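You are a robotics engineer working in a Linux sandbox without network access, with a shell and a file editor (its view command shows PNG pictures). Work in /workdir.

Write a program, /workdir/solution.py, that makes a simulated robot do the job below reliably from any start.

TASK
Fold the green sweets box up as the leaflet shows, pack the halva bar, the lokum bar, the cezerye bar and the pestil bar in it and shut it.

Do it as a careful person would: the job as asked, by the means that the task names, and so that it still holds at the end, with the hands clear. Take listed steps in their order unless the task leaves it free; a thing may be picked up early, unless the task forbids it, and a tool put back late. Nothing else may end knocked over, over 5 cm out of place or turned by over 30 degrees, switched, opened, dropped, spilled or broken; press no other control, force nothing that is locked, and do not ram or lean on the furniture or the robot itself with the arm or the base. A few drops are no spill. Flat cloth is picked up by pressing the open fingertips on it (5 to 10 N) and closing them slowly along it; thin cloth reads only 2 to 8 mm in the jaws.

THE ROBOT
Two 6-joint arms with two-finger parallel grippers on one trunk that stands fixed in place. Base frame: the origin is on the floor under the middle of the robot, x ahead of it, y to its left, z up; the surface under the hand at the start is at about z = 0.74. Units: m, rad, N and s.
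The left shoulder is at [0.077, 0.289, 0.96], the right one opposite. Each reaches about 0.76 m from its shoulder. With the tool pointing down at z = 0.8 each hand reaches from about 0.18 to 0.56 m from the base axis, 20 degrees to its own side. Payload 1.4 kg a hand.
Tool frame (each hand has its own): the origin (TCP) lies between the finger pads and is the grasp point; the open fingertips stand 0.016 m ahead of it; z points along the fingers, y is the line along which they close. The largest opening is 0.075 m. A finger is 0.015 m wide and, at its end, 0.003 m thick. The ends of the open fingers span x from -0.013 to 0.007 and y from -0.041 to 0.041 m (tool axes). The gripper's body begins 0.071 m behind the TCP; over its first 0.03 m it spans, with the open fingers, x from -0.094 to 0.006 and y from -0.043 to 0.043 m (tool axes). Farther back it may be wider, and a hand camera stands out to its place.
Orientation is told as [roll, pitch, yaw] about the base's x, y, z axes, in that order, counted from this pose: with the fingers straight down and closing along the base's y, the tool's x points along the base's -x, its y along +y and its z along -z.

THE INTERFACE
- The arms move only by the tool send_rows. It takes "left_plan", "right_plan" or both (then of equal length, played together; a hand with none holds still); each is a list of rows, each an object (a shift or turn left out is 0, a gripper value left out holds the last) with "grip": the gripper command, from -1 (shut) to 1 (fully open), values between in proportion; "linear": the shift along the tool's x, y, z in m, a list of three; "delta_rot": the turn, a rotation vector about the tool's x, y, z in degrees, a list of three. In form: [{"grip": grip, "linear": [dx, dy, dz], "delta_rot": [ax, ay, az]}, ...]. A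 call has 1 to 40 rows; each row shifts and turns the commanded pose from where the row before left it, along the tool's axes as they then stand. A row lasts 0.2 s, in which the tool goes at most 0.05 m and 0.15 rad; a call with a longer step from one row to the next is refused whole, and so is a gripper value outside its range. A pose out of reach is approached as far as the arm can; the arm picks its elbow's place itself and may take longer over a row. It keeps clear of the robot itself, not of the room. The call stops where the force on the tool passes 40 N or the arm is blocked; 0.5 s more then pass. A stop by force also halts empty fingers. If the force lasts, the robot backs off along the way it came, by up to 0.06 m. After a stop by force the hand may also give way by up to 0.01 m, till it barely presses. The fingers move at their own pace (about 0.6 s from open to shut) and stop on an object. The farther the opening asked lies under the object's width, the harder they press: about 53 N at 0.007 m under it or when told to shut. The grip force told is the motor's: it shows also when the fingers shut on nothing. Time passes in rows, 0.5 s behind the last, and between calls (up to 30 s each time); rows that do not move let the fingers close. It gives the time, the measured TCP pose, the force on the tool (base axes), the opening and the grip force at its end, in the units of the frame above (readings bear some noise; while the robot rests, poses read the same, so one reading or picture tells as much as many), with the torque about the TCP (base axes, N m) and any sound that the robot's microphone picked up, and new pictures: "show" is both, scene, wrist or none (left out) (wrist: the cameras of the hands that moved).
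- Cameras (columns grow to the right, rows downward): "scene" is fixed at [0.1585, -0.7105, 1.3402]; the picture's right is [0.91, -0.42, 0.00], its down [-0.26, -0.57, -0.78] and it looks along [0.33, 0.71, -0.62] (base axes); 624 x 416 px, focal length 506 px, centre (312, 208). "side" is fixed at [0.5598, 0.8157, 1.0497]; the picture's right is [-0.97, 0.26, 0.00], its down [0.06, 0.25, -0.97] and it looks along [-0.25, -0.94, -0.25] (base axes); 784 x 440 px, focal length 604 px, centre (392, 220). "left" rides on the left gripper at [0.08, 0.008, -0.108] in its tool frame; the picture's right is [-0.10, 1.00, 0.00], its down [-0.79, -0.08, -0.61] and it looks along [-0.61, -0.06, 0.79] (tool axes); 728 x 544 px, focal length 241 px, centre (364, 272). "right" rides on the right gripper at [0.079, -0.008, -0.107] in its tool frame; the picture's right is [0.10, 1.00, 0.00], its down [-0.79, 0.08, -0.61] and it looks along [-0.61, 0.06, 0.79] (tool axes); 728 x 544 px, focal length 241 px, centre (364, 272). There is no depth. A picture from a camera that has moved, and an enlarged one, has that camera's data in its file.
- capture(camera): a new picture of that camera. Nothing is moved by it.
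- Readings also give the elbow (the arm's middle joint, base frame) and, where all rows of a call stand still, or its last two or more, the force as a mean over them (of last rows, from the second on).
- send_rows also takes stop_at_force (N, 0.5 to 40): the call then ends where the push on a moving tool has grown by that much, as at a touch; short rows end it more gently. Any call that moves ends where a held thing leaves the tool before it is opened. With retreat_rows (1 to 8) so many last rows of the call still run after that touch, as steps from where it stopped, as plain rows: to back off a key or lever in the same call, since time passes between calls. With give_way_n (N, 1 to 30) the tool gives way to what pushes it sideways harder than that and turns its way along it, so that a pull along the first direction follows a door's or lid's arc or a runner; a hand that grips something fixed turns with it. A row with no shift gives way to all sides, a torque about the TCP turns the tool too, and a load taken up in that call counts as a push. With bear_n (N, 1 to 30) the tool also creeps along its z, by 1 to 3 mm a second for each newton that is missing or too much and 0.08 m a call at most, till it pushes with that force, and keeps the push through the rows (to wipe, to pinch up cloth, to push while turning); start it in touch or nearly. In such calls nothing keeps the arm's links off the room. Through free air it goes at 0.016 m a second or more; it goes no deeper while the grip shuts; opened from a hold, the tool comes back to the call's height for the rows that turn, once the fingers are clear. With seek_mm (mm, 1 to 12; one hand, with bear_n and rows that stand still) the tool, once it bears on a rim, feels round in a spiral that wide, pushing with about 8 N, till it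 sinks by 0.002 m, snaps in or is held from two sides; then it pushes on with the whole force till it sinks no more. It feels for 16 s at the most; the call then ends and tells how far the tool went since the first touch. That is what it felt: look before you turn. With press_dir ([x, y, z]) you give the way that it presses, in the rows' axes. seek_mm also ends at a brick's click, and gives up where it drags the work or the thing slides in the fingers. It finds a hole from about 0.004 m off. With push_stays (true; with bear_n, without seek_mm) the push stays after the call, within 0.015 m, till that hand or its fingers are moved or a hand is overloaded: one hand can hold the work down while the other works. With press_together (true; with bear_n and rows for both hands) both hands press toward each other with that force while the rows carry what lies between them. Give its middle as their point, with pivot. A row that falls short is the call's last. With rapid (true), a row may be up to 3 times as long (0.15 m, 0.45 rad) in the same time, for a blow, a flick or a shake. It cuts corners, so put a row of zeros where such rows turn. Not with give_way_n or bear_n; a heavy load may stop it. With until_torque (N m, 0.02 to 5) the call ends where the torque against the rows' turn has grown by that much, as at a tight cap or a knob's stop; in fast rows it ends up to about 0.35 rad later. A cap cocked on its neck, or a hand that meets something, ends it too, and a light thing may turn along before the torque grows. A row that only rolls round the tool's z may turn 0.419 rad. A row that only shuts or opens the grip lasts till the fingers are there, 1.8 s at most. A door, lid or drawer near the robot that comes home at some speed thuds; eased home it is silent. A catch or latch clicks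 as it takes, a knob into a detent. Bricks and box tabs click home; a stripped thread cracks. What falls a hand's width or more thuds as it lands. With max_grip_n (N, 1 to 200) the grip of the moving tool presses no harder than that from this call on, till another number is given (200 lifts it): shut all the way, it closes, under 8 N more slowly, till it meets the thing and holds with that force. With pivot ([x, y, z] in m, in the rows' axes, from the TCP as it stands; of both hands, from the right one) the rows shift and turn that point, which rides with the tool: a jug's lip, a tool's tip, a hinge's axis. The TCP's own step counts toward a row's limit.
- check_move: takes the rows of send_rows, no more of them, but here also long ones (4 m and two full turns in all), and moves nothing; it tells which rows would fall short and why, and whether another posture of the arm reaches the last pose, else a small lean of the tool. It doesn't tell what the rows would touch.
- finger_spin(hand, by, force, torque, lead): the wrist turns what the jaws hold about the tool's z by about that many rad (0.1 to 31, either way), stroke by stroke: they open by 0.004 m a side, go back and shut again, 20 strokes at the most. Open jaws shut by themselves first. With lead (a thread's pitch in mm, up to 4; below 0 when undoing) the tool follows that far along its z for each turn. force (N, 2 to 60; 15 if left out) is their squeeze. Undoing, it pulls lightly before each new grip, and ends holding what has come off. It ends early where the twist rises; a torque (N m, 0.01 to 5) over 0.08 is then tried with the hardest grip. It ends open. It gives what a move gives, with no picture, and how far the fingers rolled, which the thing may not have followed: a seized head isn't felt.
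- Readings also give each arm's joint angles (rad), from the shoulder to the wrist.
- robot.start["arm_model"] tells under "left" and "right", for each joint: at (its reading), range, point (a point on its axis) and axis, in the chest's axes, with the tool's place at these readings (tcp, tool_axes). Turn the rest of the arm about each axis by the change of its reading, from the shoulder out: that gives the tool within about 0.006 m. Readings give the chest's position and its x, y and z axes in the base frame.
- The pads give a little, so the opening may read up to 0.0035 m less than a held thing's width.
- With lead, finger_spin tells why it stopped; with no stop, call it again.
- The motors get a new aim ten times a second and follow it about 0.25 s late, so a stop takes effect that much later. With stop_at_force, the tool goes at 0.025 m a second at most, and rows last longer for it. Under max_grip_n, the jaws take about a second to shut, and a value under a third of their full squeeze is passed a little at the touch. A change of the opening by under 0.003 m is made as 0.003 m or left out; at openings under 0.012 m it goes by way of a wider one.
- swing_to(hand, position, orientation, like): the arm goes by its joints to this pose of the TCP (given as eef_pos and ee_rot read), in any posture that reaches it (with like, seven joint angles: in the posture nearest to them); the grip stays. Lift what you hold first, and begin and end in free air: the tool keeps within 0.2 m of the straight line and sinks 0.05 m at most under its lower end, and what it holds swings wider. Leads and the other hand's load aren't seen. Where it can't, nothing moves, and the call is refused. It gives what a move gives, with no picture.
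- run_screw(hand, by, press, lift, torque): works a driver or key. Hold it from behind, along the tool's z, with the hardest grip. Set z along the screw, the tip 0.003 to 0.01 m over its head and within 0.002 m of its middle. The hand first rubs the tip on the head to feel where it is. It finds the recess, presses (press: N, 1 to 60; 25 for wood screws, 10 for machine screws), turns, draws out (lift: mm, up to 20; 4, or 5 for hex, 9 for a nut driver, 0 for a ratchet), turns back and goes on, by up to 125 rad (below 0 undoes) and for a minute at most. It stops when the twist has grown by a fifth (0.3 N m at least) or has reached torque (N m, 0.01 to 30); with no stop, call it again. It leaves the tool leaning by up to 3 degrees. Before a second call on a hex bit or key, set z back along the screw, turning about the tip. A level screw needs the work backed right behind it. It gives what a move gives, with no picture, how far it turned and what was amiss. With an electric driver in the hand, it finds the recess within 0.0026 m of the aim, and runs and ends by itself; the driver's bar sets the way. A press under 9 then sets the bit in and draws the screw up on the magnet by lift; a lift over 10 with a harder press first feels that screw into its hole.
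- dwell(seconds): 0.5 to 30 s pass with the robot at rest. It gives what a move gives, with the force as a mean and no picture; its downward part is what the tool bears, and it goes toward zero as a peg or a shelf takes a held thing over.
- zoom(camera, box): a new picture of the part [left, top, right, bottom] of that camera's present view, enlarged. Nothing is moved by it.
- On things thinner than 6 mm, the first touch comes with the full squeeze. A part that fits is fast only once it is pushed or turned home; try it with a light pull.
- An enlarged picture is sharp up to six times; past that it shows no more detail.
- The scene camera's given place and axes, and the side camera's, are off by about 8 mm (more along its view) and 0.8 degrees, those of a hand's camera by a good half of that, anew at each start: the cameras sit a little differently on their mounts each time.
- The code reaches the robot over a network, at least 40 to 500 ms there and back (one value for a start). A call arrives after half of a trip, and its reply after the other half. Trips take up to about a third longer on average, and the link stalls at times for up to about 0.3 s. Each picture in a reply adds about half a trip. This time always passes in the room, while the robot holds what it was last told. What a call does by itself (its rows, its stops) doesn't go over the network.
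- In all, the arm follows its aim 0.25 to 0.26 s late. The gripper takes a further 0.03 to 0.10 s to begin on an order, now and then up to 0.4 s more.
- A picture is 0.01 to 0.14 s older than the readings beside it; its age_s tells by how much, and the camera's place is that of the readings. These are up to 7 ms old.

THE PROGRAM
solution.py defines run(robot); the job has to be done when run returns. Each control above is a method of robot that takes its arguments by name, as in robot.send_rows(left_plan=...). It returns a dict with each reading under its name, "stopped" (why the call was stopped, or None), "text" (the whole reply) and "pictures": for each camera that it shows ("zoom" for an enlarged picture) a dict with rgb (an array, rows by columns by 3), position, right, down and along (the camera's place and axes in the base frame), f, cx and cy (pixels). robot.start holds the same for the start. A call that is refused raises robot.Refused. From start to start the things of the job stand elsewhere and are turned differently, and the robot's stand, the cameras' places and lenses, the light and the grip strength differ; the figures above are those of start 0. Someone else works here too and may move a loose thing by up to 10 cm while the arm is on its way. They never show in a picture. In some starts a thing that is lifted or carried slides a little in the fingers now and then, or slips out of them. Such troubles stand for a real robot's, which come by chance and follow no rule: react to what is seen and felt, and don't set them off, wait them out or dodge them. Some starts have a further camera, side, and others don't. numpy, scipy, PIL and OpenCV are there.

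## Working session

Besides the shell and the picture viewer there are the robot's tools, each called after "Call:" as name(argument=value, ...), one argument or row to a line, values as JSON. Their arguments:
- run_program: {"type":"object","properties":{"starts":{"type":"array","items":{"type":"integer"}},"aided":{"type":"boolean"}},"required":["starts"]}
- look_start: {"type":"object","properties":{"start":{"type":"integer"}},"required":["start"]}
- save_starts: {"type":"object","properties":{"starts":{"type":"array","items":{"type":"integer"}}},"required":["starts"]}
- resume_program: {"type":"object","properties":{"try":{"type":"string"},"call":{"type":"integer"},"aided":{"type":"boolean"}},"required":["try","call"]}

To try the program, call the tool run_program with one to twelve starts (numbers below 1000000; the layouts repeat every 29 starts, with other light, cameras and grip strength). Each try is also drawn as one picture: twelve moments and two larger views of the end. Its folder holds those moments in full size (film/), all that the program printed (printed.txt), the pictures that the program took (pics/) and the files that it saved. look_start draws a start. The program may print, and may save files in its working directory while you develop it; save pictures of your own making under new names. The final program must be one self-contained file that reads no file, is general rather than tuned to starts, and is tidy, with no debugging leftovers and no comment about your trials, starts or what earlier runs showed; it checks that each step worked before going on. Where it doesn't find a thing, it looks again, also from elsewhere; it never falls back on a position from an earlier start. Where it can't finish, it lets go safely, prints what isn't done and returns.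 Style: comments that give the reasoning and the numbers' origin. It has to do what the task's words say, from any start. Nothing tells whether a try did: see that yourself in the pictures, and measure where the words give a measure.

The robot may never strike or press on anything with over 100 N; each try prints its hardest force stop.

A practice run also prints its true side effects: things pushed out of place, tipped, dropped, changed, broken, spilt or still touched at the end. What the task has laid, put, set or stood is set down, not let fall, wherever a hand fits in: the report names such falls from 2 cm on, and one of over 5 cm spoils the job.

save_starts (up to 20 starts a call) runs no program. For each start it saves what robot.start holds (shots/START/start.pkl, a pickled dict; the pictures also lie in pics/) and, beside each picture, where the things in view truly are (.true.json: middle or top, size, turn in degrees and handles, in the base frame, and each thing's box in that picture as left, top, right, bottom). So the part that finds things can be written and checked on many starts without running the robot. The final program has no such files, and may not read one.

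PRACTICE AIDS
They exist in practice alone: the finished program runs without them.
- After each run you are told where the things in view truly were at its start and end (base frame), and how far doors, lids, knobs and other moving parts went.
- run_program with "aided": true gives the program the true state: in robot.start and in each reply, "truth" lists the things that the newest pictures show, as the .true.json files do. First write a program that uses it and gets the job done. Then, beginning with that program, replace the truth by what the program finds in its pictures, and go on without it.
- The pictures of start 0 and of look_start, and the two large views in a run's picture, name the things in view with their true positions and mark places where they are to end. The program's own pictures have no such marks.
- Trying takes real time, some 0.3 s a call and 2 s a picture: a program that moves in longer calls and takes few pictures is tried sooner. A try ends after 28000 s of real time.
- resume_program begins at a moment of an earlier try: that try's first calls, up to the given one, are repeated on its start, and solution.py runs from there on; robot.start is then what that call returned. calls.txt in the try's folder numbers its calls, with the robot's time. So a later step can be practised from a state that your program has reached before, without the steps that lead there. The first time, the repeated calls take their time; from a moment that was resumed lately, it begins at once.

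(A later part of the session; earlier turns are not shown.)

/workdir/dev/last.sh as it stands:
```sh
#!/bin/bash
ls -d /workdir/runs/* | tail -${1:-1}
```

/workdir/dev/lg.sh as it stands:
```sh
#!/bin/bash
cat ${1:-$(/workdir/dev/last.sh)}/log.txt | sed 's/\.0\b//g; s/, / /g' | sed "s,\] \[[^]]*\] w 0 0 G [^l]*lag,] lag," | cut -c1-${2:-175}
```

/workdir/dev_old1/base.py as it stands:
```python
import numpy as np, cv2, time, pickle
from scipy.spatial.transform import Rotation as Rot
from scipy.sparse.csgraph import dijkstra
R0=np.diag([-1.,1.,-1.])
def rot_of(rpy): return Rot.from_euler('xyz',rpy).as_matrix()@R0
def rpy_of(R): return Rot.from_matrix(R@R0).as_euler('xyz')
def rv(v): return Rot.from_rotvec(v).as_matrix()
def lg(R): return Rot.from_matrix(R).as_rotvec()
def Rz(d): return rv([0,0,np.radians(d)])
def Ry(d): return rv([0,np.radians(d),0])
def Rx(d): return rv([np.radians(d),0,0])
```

```bash
cd /workdir; dev/lg.sh | grep -v '^look\|^  now' | sed 's/ side[+-] 8[789]//g; s/ fear[+-] \(89\|90\)//g' | cut -c1-110 | tail -n +14 | head -120
```

```text
 s 11 [-71 32] [-38 37] w33 lag [-1 1 -12] P [0 0 -5] front 86 top 18 inner 104 side- 92 fear- 104 [-4 -2] 0
 s 12 [-70 33] [-37 36] w33 lag [-1 -0 -12] P [0 0 -5] front 87 top 17 inner 106 side- 92 fear- 104 [-4 -2] 0
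 s 13 [-69 33] [-36 35] w33 lag [-1 -2 -12] P [0 0 -5] front 88 top 17 inner 106 side- 92 fear- 104 [-4 -2] 0
 s 14 [-68 33] [-37 34] w32 lag [-1 -2 -12] P [0 0 -5] front 90 top 14 inner 110 side- 92 fear- 104 [-4 -2] 0
 s 15 [-68 33] [-36 33] w31 lag [-1 -4 -12] P [0 0 -5] front 91 top 14 inner 111 side- 92 fear- 104 [-4 -2] 0
 s 16 [-68 33] [-36 33] w31 lag [-1 -4 -12] P [0 0 -5] front 91 top 18 inner 108 fear+ 95 side- 92 fear- 103 [
 s 17 [-68 33] [-37 32] w31 lag [-0 -5 -12] P [0 0 -5] front 91 top 20 inner 107 fear+ 95 side- 92 fear- 103 [
 s 18 [-68 33] [-37 31] w31 lag [-1 -6 -12] P [0 0 -5] front 91 top 22 inner 106 fear+ 95 side- 92 fear- 102 [
 s 19 [-68 34] [-37 30] w31 lag [-1 -6 -12] P [0 0 -5] front 91 top 24 inner 106 fear+ 95 side- 92 fear- 102 [
 s 20 [-68 34] [-40 31] w29 lag [-1 -7 -14] P [0 0 -2] front 91 top 25 inner 109 fear+ 94 side- 92 fear- 100 [
 s 21 [-68 34] [-42 31] w26 lag [-2 -7 -14] P [0 0 -2] front 91 top 25 inner 111 fear+ 93 side- 92 fear- 98 [-
 s 22 [-68 33] [-46 31] w23 lag [-2 -7 -14] P [0 0 -2] front 91 top 27 inner 115 fear+ 92 side- 92 fear- 96 [-
 s 23 [-68 32] [-58 31] w10 lag [-2 -1 -14] P [0 0 -2] front 90 top 61 inner 119 [-4 -2] 0
 s 24 [-68 32] [-59 31] w10 lag [-2 -2 -14] P [0 0 -2] front 90 top 61 inner 119 [-4 -2] 0
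 s 25 [-68 32] [-59 31] w10 lag [-2 -2 -14] P [0 0 -2] front 90 top 61 inner 119 [-4 -2] 0
 s 26 [-69 33] [-59 31] w10 lag [0 -0 -14] P [0 0 0] front 90 top 61 inner 119 [-4 -2] 0
 s 27 [-68 32] [-59 31] w10 lag [-0 0 -14] P [0 0 0] front 90 top 61 inner 118 [-4 -2] 0
 s 28 [-68 33] [-58 32] w10 lag [3 -0 -15] P [0 0 0] front 90 top 62 inner 117 [-4 -2] 0
 s 29 [-69 32] [-59 32] w9 lag [3 0 -14] P [0 0 0] front 90 top 64 inner 116 [-4 -2] 0
 s 30 [-68 28] [-59 28] w10 lag [5 -0 -12] P [0 0 -4] front 90 top 66 inner 114 [-4 -2] 0
 s 31 [-69 24] [-59 24] w10 lag [6 0 -11] P [0 0 -9] front 90 top 73 inner 107 [-4 -2] 0
SOUND ['heard: click click'] []
 s 32 [-69 22] [-60 22] w10 lag [6 1 -11] P [0 0 -14] front 90 top 80 inner 101 [-4 -2] 0
 s 33 [-70 22] [-60 21] w10 lag [7 2 -11] P [0 0 -20] front 90 top 80 inner 101 [-4 -2] 0
 s 34 [-72 19] [-62 18] w10 lag [8 3 -9] P [0 0 -26] front 90 top 82 inner 99 [-4 -2] 0
 s 35 [-72 18] [-62 17] w10 lag [8 4 -7] P [0 0 -31] front 90 top 86 inner 95 [-4 -2] 0
 s 36 [-71 21] [-61 20] w10 lag [6 2 -11] P [0 0 -12] front 90 top 87 inner 93 [-4 -2] 0
 s 37 [-70 23] [-60 23] w10 lag [5 1 -12] P [0 0 -2] front 90 top 87 inner 93 [-4 -2] 0
 s 38 [-78 20] [-58 18] w20 lag [0 4 -8] P [0 0 0] front 89 top 86 inner 93 [-4 -2] 0
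 s 39 [-92 19] [-47 16] w45 lag [-1 3 -5] P [0 0 0] front 89 top 86 inner 94 [-4 -2] 0
 s 40 [-106 27] [-36 22] w70 lag [-2 4 -3] P [0 0 0] front 89 top 85 inner 94 [-4 -2] 0
 s 41 [-105 45] [-35 41] w70 lag [-3 2 2] P [0 0 0] front 89 top 85 inner 94 [-4 -2] 0
 s 42 [-106 80] [-36 76] w70 lag [-2 3 2] P [0 0 0] front 89 top 85 inner 94 [-4 -2] 0
CLICKS 2
TRUE  733 front 89.4 top 85.4 inner 93.6.1 bear+ 80.6.1.6 bear- 80.6 [355 -76] -19 0
SAVE seated call 733 t 813.2
SCOOP flap
READY left 9 1.14
SCOOP flap
READY left 11 1.16
BEND flap 18.9 140
READY left 1903 0.88
TRUE  810 inner 93.7 flap 78.1.1 bear+ 80.6.4 bear- 75.5 [354 -67] -19 0
SAVE flap call 810 t 911.8
SCOOP wing+
READY left 29 0.66
SCOOP wing+
SLIDE 0.47 [-0.003 -0.005 10.053]
READY right 63 1.21
READY left 7 1.1
BEND wing+ 15.3 160
READY left 1069 0.68
 s 44 [184 3] w0 lag [2 1 -0] P [0 0 0]  [-3 -2] 0
 s 47 [185 6] w0 lag [-1 0 0] P [-4 -0 -1] wing+ 22 [-3 -2] 0
 s 50 [185 16] w0 lag [-5 0 -2] P [-5 0 -1] wing+ 40 [-3 -2] 0
 s 53 [185 12] w0 lag [-4 0 -0] P [-8 0 -2] wing+ 37 [-3 -2] 0
 s 56 [185 17] w0 lag [-4 0 -3] P [-9 0 -3] wing+ 47 [-3 -2] 0
 s 59 [185 18] w0 lag [33 0 4] P [-8 0 -5] wing+ 144 [-4 -2] 0
BAIL 0
TRUE  915 inner 93.7 flap 78.1.1 bear+ 80.5 wing+ 80.4.5 bear- 75.5 [354 -76] -9 0
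BEND wing+ 79 160
READY left 2297 1.03
TRUE  948 flap 78.1.1 bear+ 80.5 wing+ 93.9.5 bear- 75.5 [354 -76] -9 0
SAVE wing+ call 948 t 1070.8
SCOOP wing-
READY left 10 1.08
SCOOP wing-
READY left 10 1.08
BEND wing- 19.3 160
READY left 1447 0.63
 s 62 [169 3] w0 lag [1 -0 -1] P [4 -0 0]  [-4 -1] 0
 s 65 [170 10] w0 lag [3 1 -0] P [5 1 -0] wing- 29 [-4 0] 0
 s 68 [171 15] w0 lag [3 -1 -0] P [6 0 0] wing- 39 [-0 -0] 0
 s 71 [170 20] w0 lag [3 0 1] P [5 0 1] wing- 50 [5 -0] 0
 s 74 [170 29] w0 lag [-13 0 -6] P [7 0 0] wing- 93 [5 -0] 0
 s 77 [170 28] w0 lag [1 0 -1] P [2 0 -2] wing- 92 [5 -0] 0
 s 80 [171 25] w0 lag [3 -1 -0] P [4 0 -1] wing- 100 [5 -0] 0
 s 83 [171 18] w0 lag [-0 -1 -1] P [5 -0 -2] wing- 140 [5 -0] 0
 s 86 [173 12] w0 lag [0 -3 1] P [1 -0 -3] wing- 76 [5 -0] 0
 s 89 [170 24] w0 lag [-3 -1 -1] P [0 0 0] wing- 54 [5 -0] 0
TRUE  1060 inner 93.7 flap 78 bear+ 80.5 wing+ 93.8.5 bear- 75.5 wing- 58 [362 -77] -9 0
BEND wing- 58 160
READY left 606 0.93
TRUE  1094 inner 93.7 flap 78 bear+ 80.5 wing+ 93.8.5 bear- 75.5 wing- 90.6 [362 -77] -9 0
SAVE wing- call 1094 t 1210.7
READY left 147 0.8
SHORT [' reach approached as far as the arm can: row 1 (row 1: the arm would meet the other arm; short by 0.01
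TRUE  1131 front 89.4 top 82.3 inner 96.7 back 14.4 lid 9.2 flap 78.7.7 bear+ 81.1 wing- 89.8 [360 -78] -9 0
SAVE lifted call 1131 t 1256
READY left 126 0.06
RESYNC left [-5 21.4 -3.3]
TUCK [1.07808706] [0] [40] [-90] [180]
 s 92 [-23 102] w1 lag [-0 5 -9] P [0 0 0]  [-1 -12] 0
 s 93 [-17 96] w1 lag [1 -1 -3] P [-0 1 -2] lid 58 [-1 -12] 0
 s 94 [-20 89] w1 lag [3 0 -2] P [0 1 -2] lid 62 bear+ 90 [-1 -12] 0
 s 95 [-74 78] w0 lag [-1 3 2] P [0 0 0] lid 63 flap 84 bear+ 90 [-1 -12] 0
 s 96 [-64 78] w0 lag [-2 1 0] P [0 0 0] lid 65 flap 93 bear+ 90 [-1 -7] 0
 s 97 [-56 78] w0 lag [-3 -1 -1] P [0 1 0] lid 67 flap 93 bear+ 90 [-3 -0] 0
 s 98 [-51 78] w0 lag [-2 -2 -1] P [0 1 0] lid 69 flap 93 bear+ 90 [-1 5] 0
 s 99 [-26 89] w1 lag [4 3 -6] P [0 0 0] lid 70 flap 91 [-1 5] 0
 s 100 [-23 87] w1 lag [1 -1 -4] P [1 0 -1] lid 71 flap 85 [-2 7] 0
 s 101 [-23 86] w1 lag [1 -0 -4] P [1 1 -2] lid 71 flap 84 [-1 7] 0
 s 102 [-22 84] w1 lag [1 -1 -2] P [1 1 -3] lid 72 flap 80 [-1 8] 0
 s 103 [-51 73] w0 lag [-4 -3 -2] P [0 1 0] lid 73 flap 80 [-1 9] 0
 s 104 [-29 84] w1 lag [3 5 -7] P [0 0 0] lid 73 flap 80 [-1 9] 0
 s 105 [-27 84] w1 lag [-0 2 -7] P [0 1 -1] lid 73 flap 80 [-1 10] 0
 s 106 [-25 82] w1 lag [0 0 -4] P [0 1 -3] lid 74 flap 78 [-1 10] 0
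 s 107 [-25 79] w1 lag [0 -0 -2] P [0 1 -4] lid 75 [-1 10] 0
 s 108 [-51 67] w0 lag [-4 -4 -3] P [0 1 0] back 88 lid 76 [-1 10] 0
 s 109 [-32 84] w1 lag [4 7 -11] P [0 0 0] back 88 lid 76 [-1 10] 0
 s 110 [-26 80] w1 lag [-1 -1 -7] P [1 1 -2] back 88 lid 77 [-1 10] 0
 s 111 [-26 79] w1 lag [-0 -1 -6] P [0 1 -4] back 88 lid 77 [-1 10] 0
 s 112 [-25 78] w1 lag [-0 -2 -5] P [0 1 -5] back 86 lid 79 flap 72 [-1 10] 0
 s 113 [-25 70] w1 lag [-1 -2 2] P [0 1 -6] back 86 lid 83 flap 60 bear+ 89 [-1 10] 0
 s 114 [-53 58] w0 lag [-1 -3 -1] P [0 1 0] back 86 lid 83 flap 60 bear+ 89 [-1 10] 0
 s 115 [-32 77] w1 lag [0 5 -9] P [0 0 0] back 86 lid 82 flap 63 [-1 10] 0
 s 116 [-29 74] w1 lag [-0 0 -5] P [-0 1 -2] back 86 lid 82 flap 63 [-1 10] 0
 s 117 [-28 73] w1 lag [0 -0 -5] P [-0 1 -3] back 86 lid 82 flap 63 [-1 10] 0
 s 118 [-27 72] w1 lag [0 -0 -4] P [-0 1 -4] back 86 lid 83 flap 62 [-1 10] 0
 s 119 [-27 69] w1 lag [1 -1 -2] P [-0 1 -5] back 86 lid 84 flap 58 [-1 10] 0
```

```bash
cd /workdir; ls; ls dev | head -150; wc -l dev/{base,model,kin,core,plan,eye,fold,job,dbg,x}.py; cat dev/lg.sh; cat dev/mk.sh
```

```text
dev
dev_old1
geo.py
pics
runs
shots
solution.py
start0
base.py
cal20.pkl
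core.py
dbg.py
e1.py
e10.py
e11.py
e12.py
e13.py
e14.py
e15.py
e16.py
e17.py
e18.py
e19.py
e2.py
e20.py
e21.py
e22.py
e23.py
e24.py
e25.py
e26.py
e27.py
e28.py
e29.py
e3.py
e30.py
e31.py
e32.py
e33.py
e34.py
e35.py
e36.py
e37.py
e38.py
e39.py
e4.py
e40.py
e41.py
e42.py
e43.py
e44.py
e45.py
e46.py
e47.py
e48.py
e49.py
e5.py
e6.py
e7.py
e8.py
e9.py
eye.py
fold.py
job.py
kin.py
last.sh
lg.sh
mk.sh
model.py
mont.py
off.py
oldfit.py
outl.py
plan.py
probe.pkl
probe2.pkl
rect.py
t1.py
t10.py
t11.py
t12.py
t2.py
t3.py
t4.py
t5.py
t6.py
t7.py
t8.py
t9.py
x.py
   12 dev/base.py
  205 dev/model.py
  115 dev/kin.py
  308 dev/core.py
  236 dev/plan.py
   41 dev/eye.py
  440 dev/fold.py
  182 dev/job.py
   27 dev/dbg.py
   91 dev/x.py
 1657 total
#!/bin/bash
cat ${1:-$(/workdir/dev/last.sh)}/log.txt | sed 's/\.0\b//g; s/, / /g' | sed "s,\] \[[^]]*\] w 0 0 G [^l]*lag,] lag," | cut -c1-${2:-175}
#!/bin/bash
cd /workdir; cat dev/base.py dev/model.py dev/kin.py dev/core.py dev/plan.py dev/eye.py dev/fold.py dev/job.py dev/dbg.py dev/x.py "$@" > /workdir/solution.py
```

```bash
cd /workdir; cat dev/base.py dev/model.py dev/kin.py
```

```text
import numpy as np, cv2, time, pickle, itertools, re
from scipy.spatial.transform import Rotation as Rot
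from scipy.sparse.csgraph import dijkstra
R0=np.diag([-1.,1.,-1.])
def rot_of(rpy): return Rot.from_euler('xyz',rpy).as_matrix()@R0
def rpy_of(R): return Rot.from_matrix(R@R0).as_euler('xyz')
def rv(v): return Rot.from_rotvec(v).as_matrix()
def lg(R): return Rot.from_matrix(R).as_rotvec()
def Rz(d): return rv([0,0,np.radians(d)])
def Ry(d): return rv([0,np.radians(d),0])
def Rx(d): return rv([np.radians(d),0,0])
def apply(R, v): return (R @ np.asarray(v)[..., None])[..., 0]
# ---------------------------------------------------------------- the blank
CARD = 0.003
def _mirror(half):
    return half + [(-x, y) for x, y in reversed(half)]
def _panels():
    P = {}
    def add(name, parent, pivot, axis, outline):
        P[name] = dict(parent=parent, pivot=np.array([*pivot, 0.]) / 1000, axis=np.array([*axis, 0.]),
                       outline=np.array(outline, float) / 1000)
    add('base', None, (0, 0), (1, 0), _mirror([(96.5, -66.6), (96.5, -63.1), (96.5, 63.1), (96.5, 66.6)]))
    add('front', 'base', (0, -66.6), (-1, 0), _mirror([(96.5, -66.6), (98, -73), (98, -111.5), (93.5, -111.5)]))
    add('top', 'front', (0, -111.5), (-1, 0), _mirror([(93.5, -111.5), (93.5, -118.3)]))
    add('inner', 'top', (0, -118.3), (-1, 0), _mirror([(93.5, -118.3), (90, -159.9), (70.7, -159.9), (68, -162.9), (38, -162.9), (35.2, -159.9)]))
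    add('back', 'base', (0, 66.6), (1, 0), _mirror([(96.5, 66.6), (96.5, 111.5), (92.5, 111.5)]))
    add('lid', 'back', (0, 111.5), (1, 0), _mirror([(92.5, 111.5), (92.5, 118.4), (92.5, 227.4), (92.5, 234.5), (87.3, 234.5)]))
    add('flap', 'lid', (0, 234.5), (1, 0), _mirror([(87.3, 234.5), (75.5, 271)]))
    for tag, s in (('+', 1), ('-', -1)):
        def side(points):
            return [(s * x, y) for x, y in points]
        add('side' + tag, 'base', (s * 96.5, 0), (0, -s), side([(96.5, -63.1), (100.5, -63.1), (139.2, -63.1), (141.5, -63.1), (141.5, 63.1), (139.2, 63.1), (100.5, 63.1), (96.5, 63.1)]))
        add('fear' + tag, 'side' + tag, (0, -63.1), (-1, 0), side([(100.5, -63.1), (139.2, -63.1), (139.2, -100.8), (129.2, -120.6), (100.5, -120.6)]))
        add('bear' + tag, 'side' + tag, (0, 63.1), (1, 0), side([(100.5, 63.1), (139.2, 63.1), (139.2, 95.3), (129.7, 114.6), (100.5, 114.6)]))
        add('wing' + tag, 'lid', (s * 91.8, 0), (0, -s), side([(92.5, 118.4), (99.5, 119.6), (106, 123.5), (114.7, 132.8), (121.6, 143), (129.1, 158), (129.1, 213), (92.5, 227.4)]))
    return P
PANELS = _panels()
NAMES = list(PANELS)
HINGES = NAMES[1:]
SLOTS = [np.array([(s * 35, -57.3), (s * 72, -57.3), (s * 72, -62.6), (s * 35, -62.6)]) / 1000 for s in (1, -1)]

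def _edges(step=0.005):
    """Sample points on the outlines: panel, place, tangent, outward normal, cut (True) or crease."""
    rows = []
    rings = [(i, PANELS[n]['outline'], 1) for i, n in enumerate(NAMES)] + [(0, s, -1) for s in SLOTS]
    keys = [set() for _ in NAMES]
    for i, ring, _ in rings:
        for a, b in zip(ring, np.roll(ring, -1, 0)):
            keys[i].add(frozenset((tuple(a), tuple(b))))
    for i, ring, sense in rings:
        nxt = np.roll(ring, -1, 0)
        sense *= np.sign(np.sum(ring[:, 0] * nxt[:, 1] - ring[:, 1] * nxt[:, 0]))
        for a, b in zip(ring, nxt):
            length = np.linalg.norm(b - a)
            if length < 0.0055:
                continue
            t = (b - a) / length
            other = [j for j in range(len(NAMES)) if j != i and frozenset((tuple(a), tuple(b))) in keys[j]]
            n = max(1, int(length / step))
            for u in (np.arange(n) + 0.5) / n:
                rows.append((i, *(a + u * (b - a)), *t, sense * t[1], -sense * t[0], other[0] if other else -1))
    rows = np.array(rows)
    z = np.zeros((len(rows), 1))
    return rows[:, 0].astype(int), np.c_[rows[:, 1:3], z], np.c_[rows[:, 3:5], z], np.c_[rows[:, 5:7], z], rows[:, 7].astype(int)
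E_PANEL, E_POINT, E_TAN, E_OUT, E_OTHER = _edges()

def _label_map():
    lab = np.full((1000, 640), -1, np.int16)
    for i, n in enumerate(NAMES):
        cv2.fillPoly(lab, [np.round((PANELS[n]['outline'] + [0.16, 0.2]) * 2000 * 16).astype(np.int32)], i, shift=4)
    for s in SLOTS:
        cv2.fillPoly(lab, [np.round((s + [0.16, 0.2]) * 2000 * 16).astype(np.int32)], -1, shift=4)
    return lab
LABELS = _label_map()

def axis_turn(axis, angle):
    x, y, z = axis
    K = np.array([[0, -z, y], [z, 0, -x], [-y, x, 0]])
    return np.eye(3) + np.sin(angle) * K + (1 - np.cos(angle)) * K @ K

class Box:
    """Pose of the floor panel (its mid-plane) and the 14 crease angles in degrees."""
    def __init__(self, pos, R, angles=None):
        self.pos, self.R = np.array(pos, float), np.array(R, float)
        self.ang = dict.fromkeys(HINGES, 0.0)
        self.ang.update(angles or {})
    def copy(self, **angles):
        return Box(self.pos, self.R, {**self.ang, **angles})
    def with_(self, angles):
        return Box(self.pos, self.R, {**self.ang, **angles})
    @property
    def yaw(self):
        return np.degrees(np.arctan2(self.R[1, 0], self.R[0, 0]))
    def frames(self):
        Rs, ts = [self.R], [self.pos]
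        for n in HINGES:
            p = PANELS[n]
            j = NAMES.index(p['parent'])
            Q = axis_turn(p['axis'], np.radians(self.ang[n]))
            Rs.append(Rs[j] @ Q)
            ts.append(ts[j] + Rs[j] @ (p['pivot'] - Q @ p['pivot']))
        return np.array(Rs), np.array(ts)
    def at(self, x, y, z=0.0, panel='base'):
        """Base-frame place of a point given in mm in the flat blank's axes, riding on a panel."""
        Rs, ts = self.frames()
        i = NAMES.index(panel)
        return ts[i] + Rs[i] @ (np.array([x, y, z]) / 1000)
    def local(self, P):
        return (np.asarray(P) - self.pos) @ self.R * 1000

def first_hit(frames, eye, rays):
    """For rays from eye: the parameter and the panel of the nearest hit (inf and -1 for none)."""
    best, who = np.full(len(rays), np.inf), np.full(len(rays), -1)
    for i, (R, t) in enumerate(zip(*frames)):
        o, d = (eye - t) @ R, rays @ R
        with np.errstate(divide='ignore', invalid='ignore'):
            s = np.nan_to_num(-o[2] / d[:, 2], nan=-1, posinf=-1, neginf=-1)
        ij = np.clip((o[:2] + s[:, None] * d[:, :2] + [0.16, 0.2]) * 2000 + 0.5, 0, [639, 999]).astype(int)
        hit = (LABELS[ij[:, 1], ij[:, 0]] == i) & (s > 0) & (s < best)
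        best[hit], who[hit] = s[hit], i
    return best, who

class View:
    """A picture with its camera; R's columns are the camera's right, down and along."""
    def __init__(self, pic):
        self.rgb = np.asarray(pic['rgb'])
        self.pos = np.array(pic['position'], float)
        self.R = Rot.from_matrix(np.array([pic['right'], pic['down'], pic['along']], float).T).as_matrix()
        self.f, self.c = float(pic['f']), np.array([pic['cx'], pic['cy']], float) - 0.5
        self.size = np.array(self.rgb.shape[1::-1])
        self._feat, self.balls = None, (np.zeros((0, 3)), np.zeros(0))
    def hidden(self, P):
        """Whether an arm is in the way of each point."""
        c, r = self.balls[0] - self.pos, self.balls[1] + 0.003
        far = np.linalg.norm(c, axis=1) > r + 0.03
        c, r, d = c[far], r[far], np.linalg.norm(P - self.pos, axis=1, keepdims=True)
        along = (P - self.pos) / d @ c.T
        return np.any((along > 0) & (along < d) & (np.sum(c * c, 1) - along ** 2 < r * r), 1)
    def project(self, P):
        q = (np.asarray(P) - self.pos) @ self.R
        return self.c + self.f * q[..., :2] / np.maximum(q[..., 2:], 1e-3), q[..., 2]
    def rays(self, uv):
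        uv = np.asarray(uv, float)
        return np.concatenate([(uv - self.c) / self.f, np.ones(uv.shape[:-1] + (1,))], -1) @ self.R.T
    def on_plane(self, uv, z):
        d = self.rays(uv)
        return self.pos + d * ((z - self.pos[2]) / d[..., 2:])
    @property
    def feat(self):
        """Per pixel: greenness (card about 0.25, wood under -0.05, grey 0) and log brightness."""
        if self._feat is None:
            im = cv2.GaussianBlur(self.rgb.astype(np.float32), (0, 0), 0.7)
            r, g, b = im[..., 0], im[..., 1], im[..., 2]
            green = np.minimum(g - r, 2 * (g - b) + 0.15 * g) / (g + r + 12)
            self._feat = np.dstack([green, np.log(g + 6)])
        return self._feat
    def sample(self, uv):
        uv = uv.astype(np.float32)
        return cv2.remap(self.feat, uv[..., 0], uv[..., 1], cv2.INTER_LINEAR, borderMode=cv2.BORDER_REPLICATE)

def visible_edges(box, view):
    """Outline samples that the view can see, each on the card's face that looks at the camera."""
    Rs, ts = frames = box.frames()
    R, t = Rs[E_PANEL], ts[E_PANEL]
    mid = t + np.einsum('nij,nj->ni', R, E_POINT)
    ray = mid - view.pos
    dist = np.linalg.norm(ray, axis=1)
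    facing = -np.einsum('ni,ni->n', R[:, :, 2], ray) / dist
    flat = E_POINT + np.sign(facing)[:, None] * [0, 0, CARD / 2]
    P = t + np.einsum('nij,nj->ni', R, flat)
    uv, depth = view.project(P)
    tan = view.project(P + 0.001 * np.einsum('nij,nj->ni', R, E_TAN))[0] - uv
    out = view.project(P + 0.001 * np.einsum('nij,nj->ni', R, E_OUT))[0] - uv
    normal = np.c_[tan[:, 1], -tan[:, 0]] / (np.linalg.norm(tan, axis=1, keepdims=True) + 1e-9)
    normal *= np.sign(np.sum(normal * out, 1))[:, None]
    ok = (depth > 0.03) & (np.abs(facing) > 0.1) & np.all((uv > 3) & (uv < view.size - 4), 1)
    # A crease counts only where it is a silhouette: its two panels show opposite faces.
    Ro = Rs[E_OTHER]
    ok &= (E_OTHER < 0) | (np.sign(facing) != np.sign(-np.einsum('ni,ni->n', Ro[:, :, 2], ray)))
    inside = t + np.einsum('nij,nj->ni', R, flat - 0.0015 * E_OUT)
    s, who = first_hit(frames, view.pos, inside - view.pos)
    ok &= ((s > 0.995) | (who == E_PANEL)) & ~view.hidden(P)
    px_per_m = view.f / np.maximum(depth, 0.03)
    behind = first_hit(frames, view.pos, view.rays(uv + normal * (0.0022 * px_per_m)[:, None]))[1]
    # Where the cut side of the card shows, it is a brown line even against green.
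    cut_shows = (E_OTHER < 0) * np.maximum(0, -np.einsum('nij,nj,ni->n', R, E_OUT, ray) / dist) * CARD * px_per_m
    k = np.flatnonzero(ok)
    return dict(k=k, flat=flat[k], uv=uv[k], normal=normal[k], scale=px_per_m[k], behind=behind[k], cut=cut_shows[k])

def find_edges(view, e, reach):
    """Along each sample's normal, the nearest clear end of the green face within reach (m)."""
    n = len(e['k'])
    if n == 0:
        return np.zeros(0), np.zeros(0)
    half = np.maximum(reach * e['scale'], 3.0)
    N = int(np.clip(half.max(), 6, 60))
    step = np.maximum(half / N, 0.5)
    s = np.arange(-N - 3, N + 4)[None] * step[:, None]
    uv = e['uv'][:, None] + s[..., None] * e['normal'][:, None]
    tan = np.c_[-e['normal'][:, 1], e['normal'][:, 0]][:, None] * np.maximum(1, 0.0007 * e['scale'])[:, None, None]
    F = (view.sample(uv) + view.sample(uv + tan) + view.sample(uv - tan)) / 3
    g, lum = F[..., 0], F[..., 1]
    inner, outer = (g[:, 1:-5] + g[:, :-6]) / 2, np.minimum(g[:, 5:-1], g[:, 6:])
    drop = (g[:, 1:-5] + g[:, 2:-4] - g[:, 4:-2] - g[:, 5:-1]) / 2
    shade = np.abs(lum[:, 1:-5] + lum[:, 2:-4] - lum[:, 4:-2] - lum[:, 5:-1]) / 2
    on_green = ((e['behind'] >= 0) & (e['cut'] < 1.0))[:, None]
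    score = np.where(on_green, np.maximum(drop, 0.4 * shade * (outer > 0.1)), drop) * (inner > 0.1)
    s = s[:, 3:-3]
    score *= (np.abs(s) <= half[:, None]) & np.all((uv > 0) & (uv < view.size - 1), 2)[:, 3:-3]
    peak = np.zeros_like(score, bool)
    peak[:, 1:-1] = (score[:, 1:-1] >= score[:, :-2]) & (score[:, 1:-1] > score[:, 2:]) & (score[:, 1:-1] > 0.04)
    j = np.clip(np.argmax(peak * np.minimum(score, 0.15) * (1.2 - np.abs(s) / half[:, None]), 1), 1, score.shape[1] - 2)
    i = np.arange(n)
    a, b, c = score[i, j - 1], score[i, j], score[i, j + 1]
    offset = s[i, j] + step * np.clip(0.5 * (a - c) / np.minimum(a - 2 * b + c, -1e-6), -0.5, 0.5)
    return offset, peak[i, j] * np.minimum(1, b / 0.12)

# ---------------------------------------------------------------- arm kinematics
JOINTS = [0, 1, 3, 4, 5, 6]
class Chain:
    """The six turning joints of one arm, from robot.start['arm_model']."""
    def __init__(self, start, hand):
        m = start['arm_model'][hand]
        chest = np.array(start['chest position'], float)
        self.q0 = np.array(m['at'])[JOINTS]
        self.lo, self.hi = np.array(m['range'])[JOINTS].T
        self.point = np.array(m['point'])[JOINTS] + chest
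        self.axis = np.array(m['axis'])[JOINTS]
        self.axis /= np.linalg.norm(self.axis, axis=1, keepdims=True)
        self.tcp = np.array(m['tcp']) + chest
        self.R = Rot.from_matrix(np.array(m['tool_axes']).T).as_matrix()
        # With all joints at zero the arm stands upright, which gives the link lengths.
        p, R, points, axes = self.links(np.zeros(6))
        wrist = np.array([points[5, 0], points[4, 1], points[4, 2]])
        self.side = np.sign(axes[0, 2])
        self.foot, self.shoulder, self.wrist = points[0], points[1], (wrist - p) @ R
        fore = points[3] - points[2]
        self.lengths = points[2, 2] - points[1, 2], np.hypot(fore[0], fore[2]), wrist[2] - points[3, 2]
        self.crook = np.arctan2(fore[0], fore[2])
    def links(self, q):
        """The tool's place and axes, and a point on each joint's axis and that axis, for (arrays of) joint angles."""
        R, t, points, axes = np.tile(np.eye(3), q.shape[:-1] + (1, 1)), np.zeros(q.shape[:-1] + (3,)), [], []
        for j, (p, a) in enumerate(zip(self.point, self.axis)):
            points.append(R @ p + t)
            axes.append(R @ a)
            Q = axis_turn(a, (q - self.q0)[..., j, None, None])
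            R, t = R @ Q, t + apply(R, p - Q @ p)
        return R @ self.tcp + t, R @ self.R, np.stack(points, -2), np.stack(axes, -2)
    def fk(self, q):
        return self.links(q)[:2]
    def jac(self, q):
        p, R, points, axes = self.links(q)
        return p, R, np.concatenate([np.cross(axes, p[..., None, :] - points), axes], -1).swapaxes(-1, -2)
    def loaded(self, q, push):
        """The command at which the soft joints, standing at q, exert a force and torque."""
        return q + apply(self.jac(q)[2].swapaxes(-1, -2), push) / STIFF
    def ik(self, p, R):
        """Joint angles for (arrays of) poses in closed form, the room to the nearest joint limit or
        to a stretched elbow (rad, below 0: out of reach), and elbow, wrist hinge and wrist."""
        upper, fore, hand = self.lengths
        wrist = p + R @ self.wrist
        d = wrist - self.foot
        yaw = np.arctan2(d[..., 1], d[..., 0])
        out = np.stack([np.cos(yaw), np.sin(yaw), 0 * yaw], -1)
        across, up = np.cross(UP, out), 0 * out + UP
        def dot(a, b):
            return np.sum(a * b, -1)
        def ray(angle):
            return np.sin(angle)[..., None] * out + np.cos(angle)[..., None] * up
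        x, y, z = R[..., 0], R[..., 1], R[..., 2]
        pitch = np.arctan2(dot(z, out), z[..., 2]) % (2 * np.pi)
        q5 = np.arccos(np.clip(self.side * dot(z, across), -1, 1))
        q6 = np.arctan2(-self.side * dot(y, ray(pitch + np.pi / 2)), dot(x, ray(pitch + np.pi / 2)))
        hinge = wrist - hand * ray(pitch)
        shoulder = self.foot * [1, 1, 0] + (self.shoulder[0] - self.foot[0]) * out + self.shoulder[2] * up
        a, b = dot(hinge - shoulder, out), (hinge - shoulder)[..., 2]
        cos = (a * a + b * b - upper ** 2 - fore ** 2) / (2 * upper * fore)
        bend = np.arccos(np.clip(cos, -1, 1))
        q2 = np.arctan2(a, b) - np.arctan2(fore * np.sin(bend), upper + fore * np.cos(bend))
        q3 = bend - self.crook
        q = np.stack([self.side * yaw, q2, q3, pitch - q2 - q3, q5, q6], -1)
        room = np.minimum(np.minimum(q - self.lo, self.hi - q).min(-1), np.minimum(bend - 0.35, 4 * (0.94 - cos) + 0.1))
        room = np.minimum(room, np.sin(q5) - 0.35)
        return q, room, np.stack([shoulder + upper * ray(q2), hinge, wrist, wrist - 0.07 * ray(pitch + np.pi / 2), shoulder,
                                  hinge - 0.19 * ray(q2 + q3)], -2)
UP = np.array([0.0, 0.0, 1.0])
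STIFF = np.array([80., 80., 80., 10., 10., 10.])

# ---------------------------------------------------------------- shapes for keeping clear
def _finger_balls():
    """Balls (x, y from the pad, z, radius; mm) that fill one finger, a triangular plate."""
    balls = []
    for z, x0, x1, r in ((14.6, -4, 4.8, 1.4), (11, -7.5, 4.8, 1.7), (6, -11.5, 4.8, 2.2), (0, -16, 4.5, 2.8), (-8, -22, 4.5, 3.6),
                         (-17, -29, 4.5, 4.5), (-28, -38, 4, 6), (-41, -50, 2, 9), (-58, -80, -1, 14)):
        for x in np.linspace(x0, x1, int((x1 - x0) / (1.6 * r + 4)) + 2):
            balls.append((x, r + 0.05 * (16 - z), z, r))
    return balls + [(x, 26, -66, 10) for x in (-84, -60, -36, -14, 2)]
FINGER = np.array(_finger_balls()) / 1000
PALM = np.array([(x, y, -88, 19) for x in (-80, -56, -32, -8) for y in (-30, 0, 30)]
                + [(-44, 0, z, 32) for z in (-110, -135, -160, -185)] + [(-82, 0, -112, 20)]
                + [(x, 0, -126, 8) for x in (0, 20, 40, 60)] + [(90, 0, -120, 21)]) / 1000

def hand_balls(opening):
    f = FINGER + [0, opening / 2, 0, 0]
    return np.r_[f, f * [1, -1, 1, 1], PALM]

NO_LOAD = np.tile(PALM[12], (3, 1))

def arm_balls(p, R, joints, opening, load=NO_LOAD):
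    """Centres (poses x balls x 3) and radii of the hand, what it carries, the wrist and the forearm."""
    b = np.r_[hand_balls(opening), load]
    elbow, hinge, wrist, motor, shoulder, kink = joints.transpose(1, 0, 2)
    arm = np.stack([wrist, (wrist + motor) / 2, motor, (motor + hinge) / 2] + [hinge + u * (kink - hinge) for u in (0, 0.25, 0.5, 0.75, 1)]
                   + [(kink + elbow) / 2] + [elbow + u * (shoulder - elbow) for u in (0, 0.2, 0.4, 0.6)], 1)
    return np.concatenate([p[:, None] + b[:, :3] @ R.transpose(0, 2, 1), arm], 1), np.r_[b[:, 3], ARM_RADII]

def block_gap(centres, radii, block):
    """Distance of each ball from a block given by its middle, axes and half sizes."""
    middle, R, half = block
    d = np.abs((centres - middle) @ R) - half
    return np.linalg.norm(np.maximum(d, 0), axis=-1) + np.minimum(d.max(-1), 0) - radii

def ball_gap(a, ra, b, rb):
    """Least distance between two sets of balls, for each pose."""
    d2 = np.sum(a * a, -1)[:, :, None] + np.sum(b * b, -1)[:, None] - 2 * a @ b.transpose(0, 2, 1)
    return (np.sqrt(np.maximum(d2, 0)) - ra[:, None] - rb).min((1, 2))
def block(middle, half, R=np.eye(3)):
    return np.array(middle, float), R, np.array(half, float)
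TRUNK = {'plate': block((0, 0, 0.835), (0.155, 0.45, 0.048)), 'column': block((0, 0, 0.4), (0.137, 0.16, 0.4)), 'post': block((0, 0, 1.2), (0.04, 0.04, 0.35)),
         'left': block((0.07, 0.3, 0.94), (0.06, 0.06, 0.07)), 'right': block((0.07, -0.3, 0.94), (0.06, 0.06, 0.07))}
ARM_RADII = np.array([36, 36, 41, 42, 51, 46, 46, 50, 54, 58, 62, 54, 50, 50]) / 1000
ARM_BALLS = len(ARM_RADII)
```

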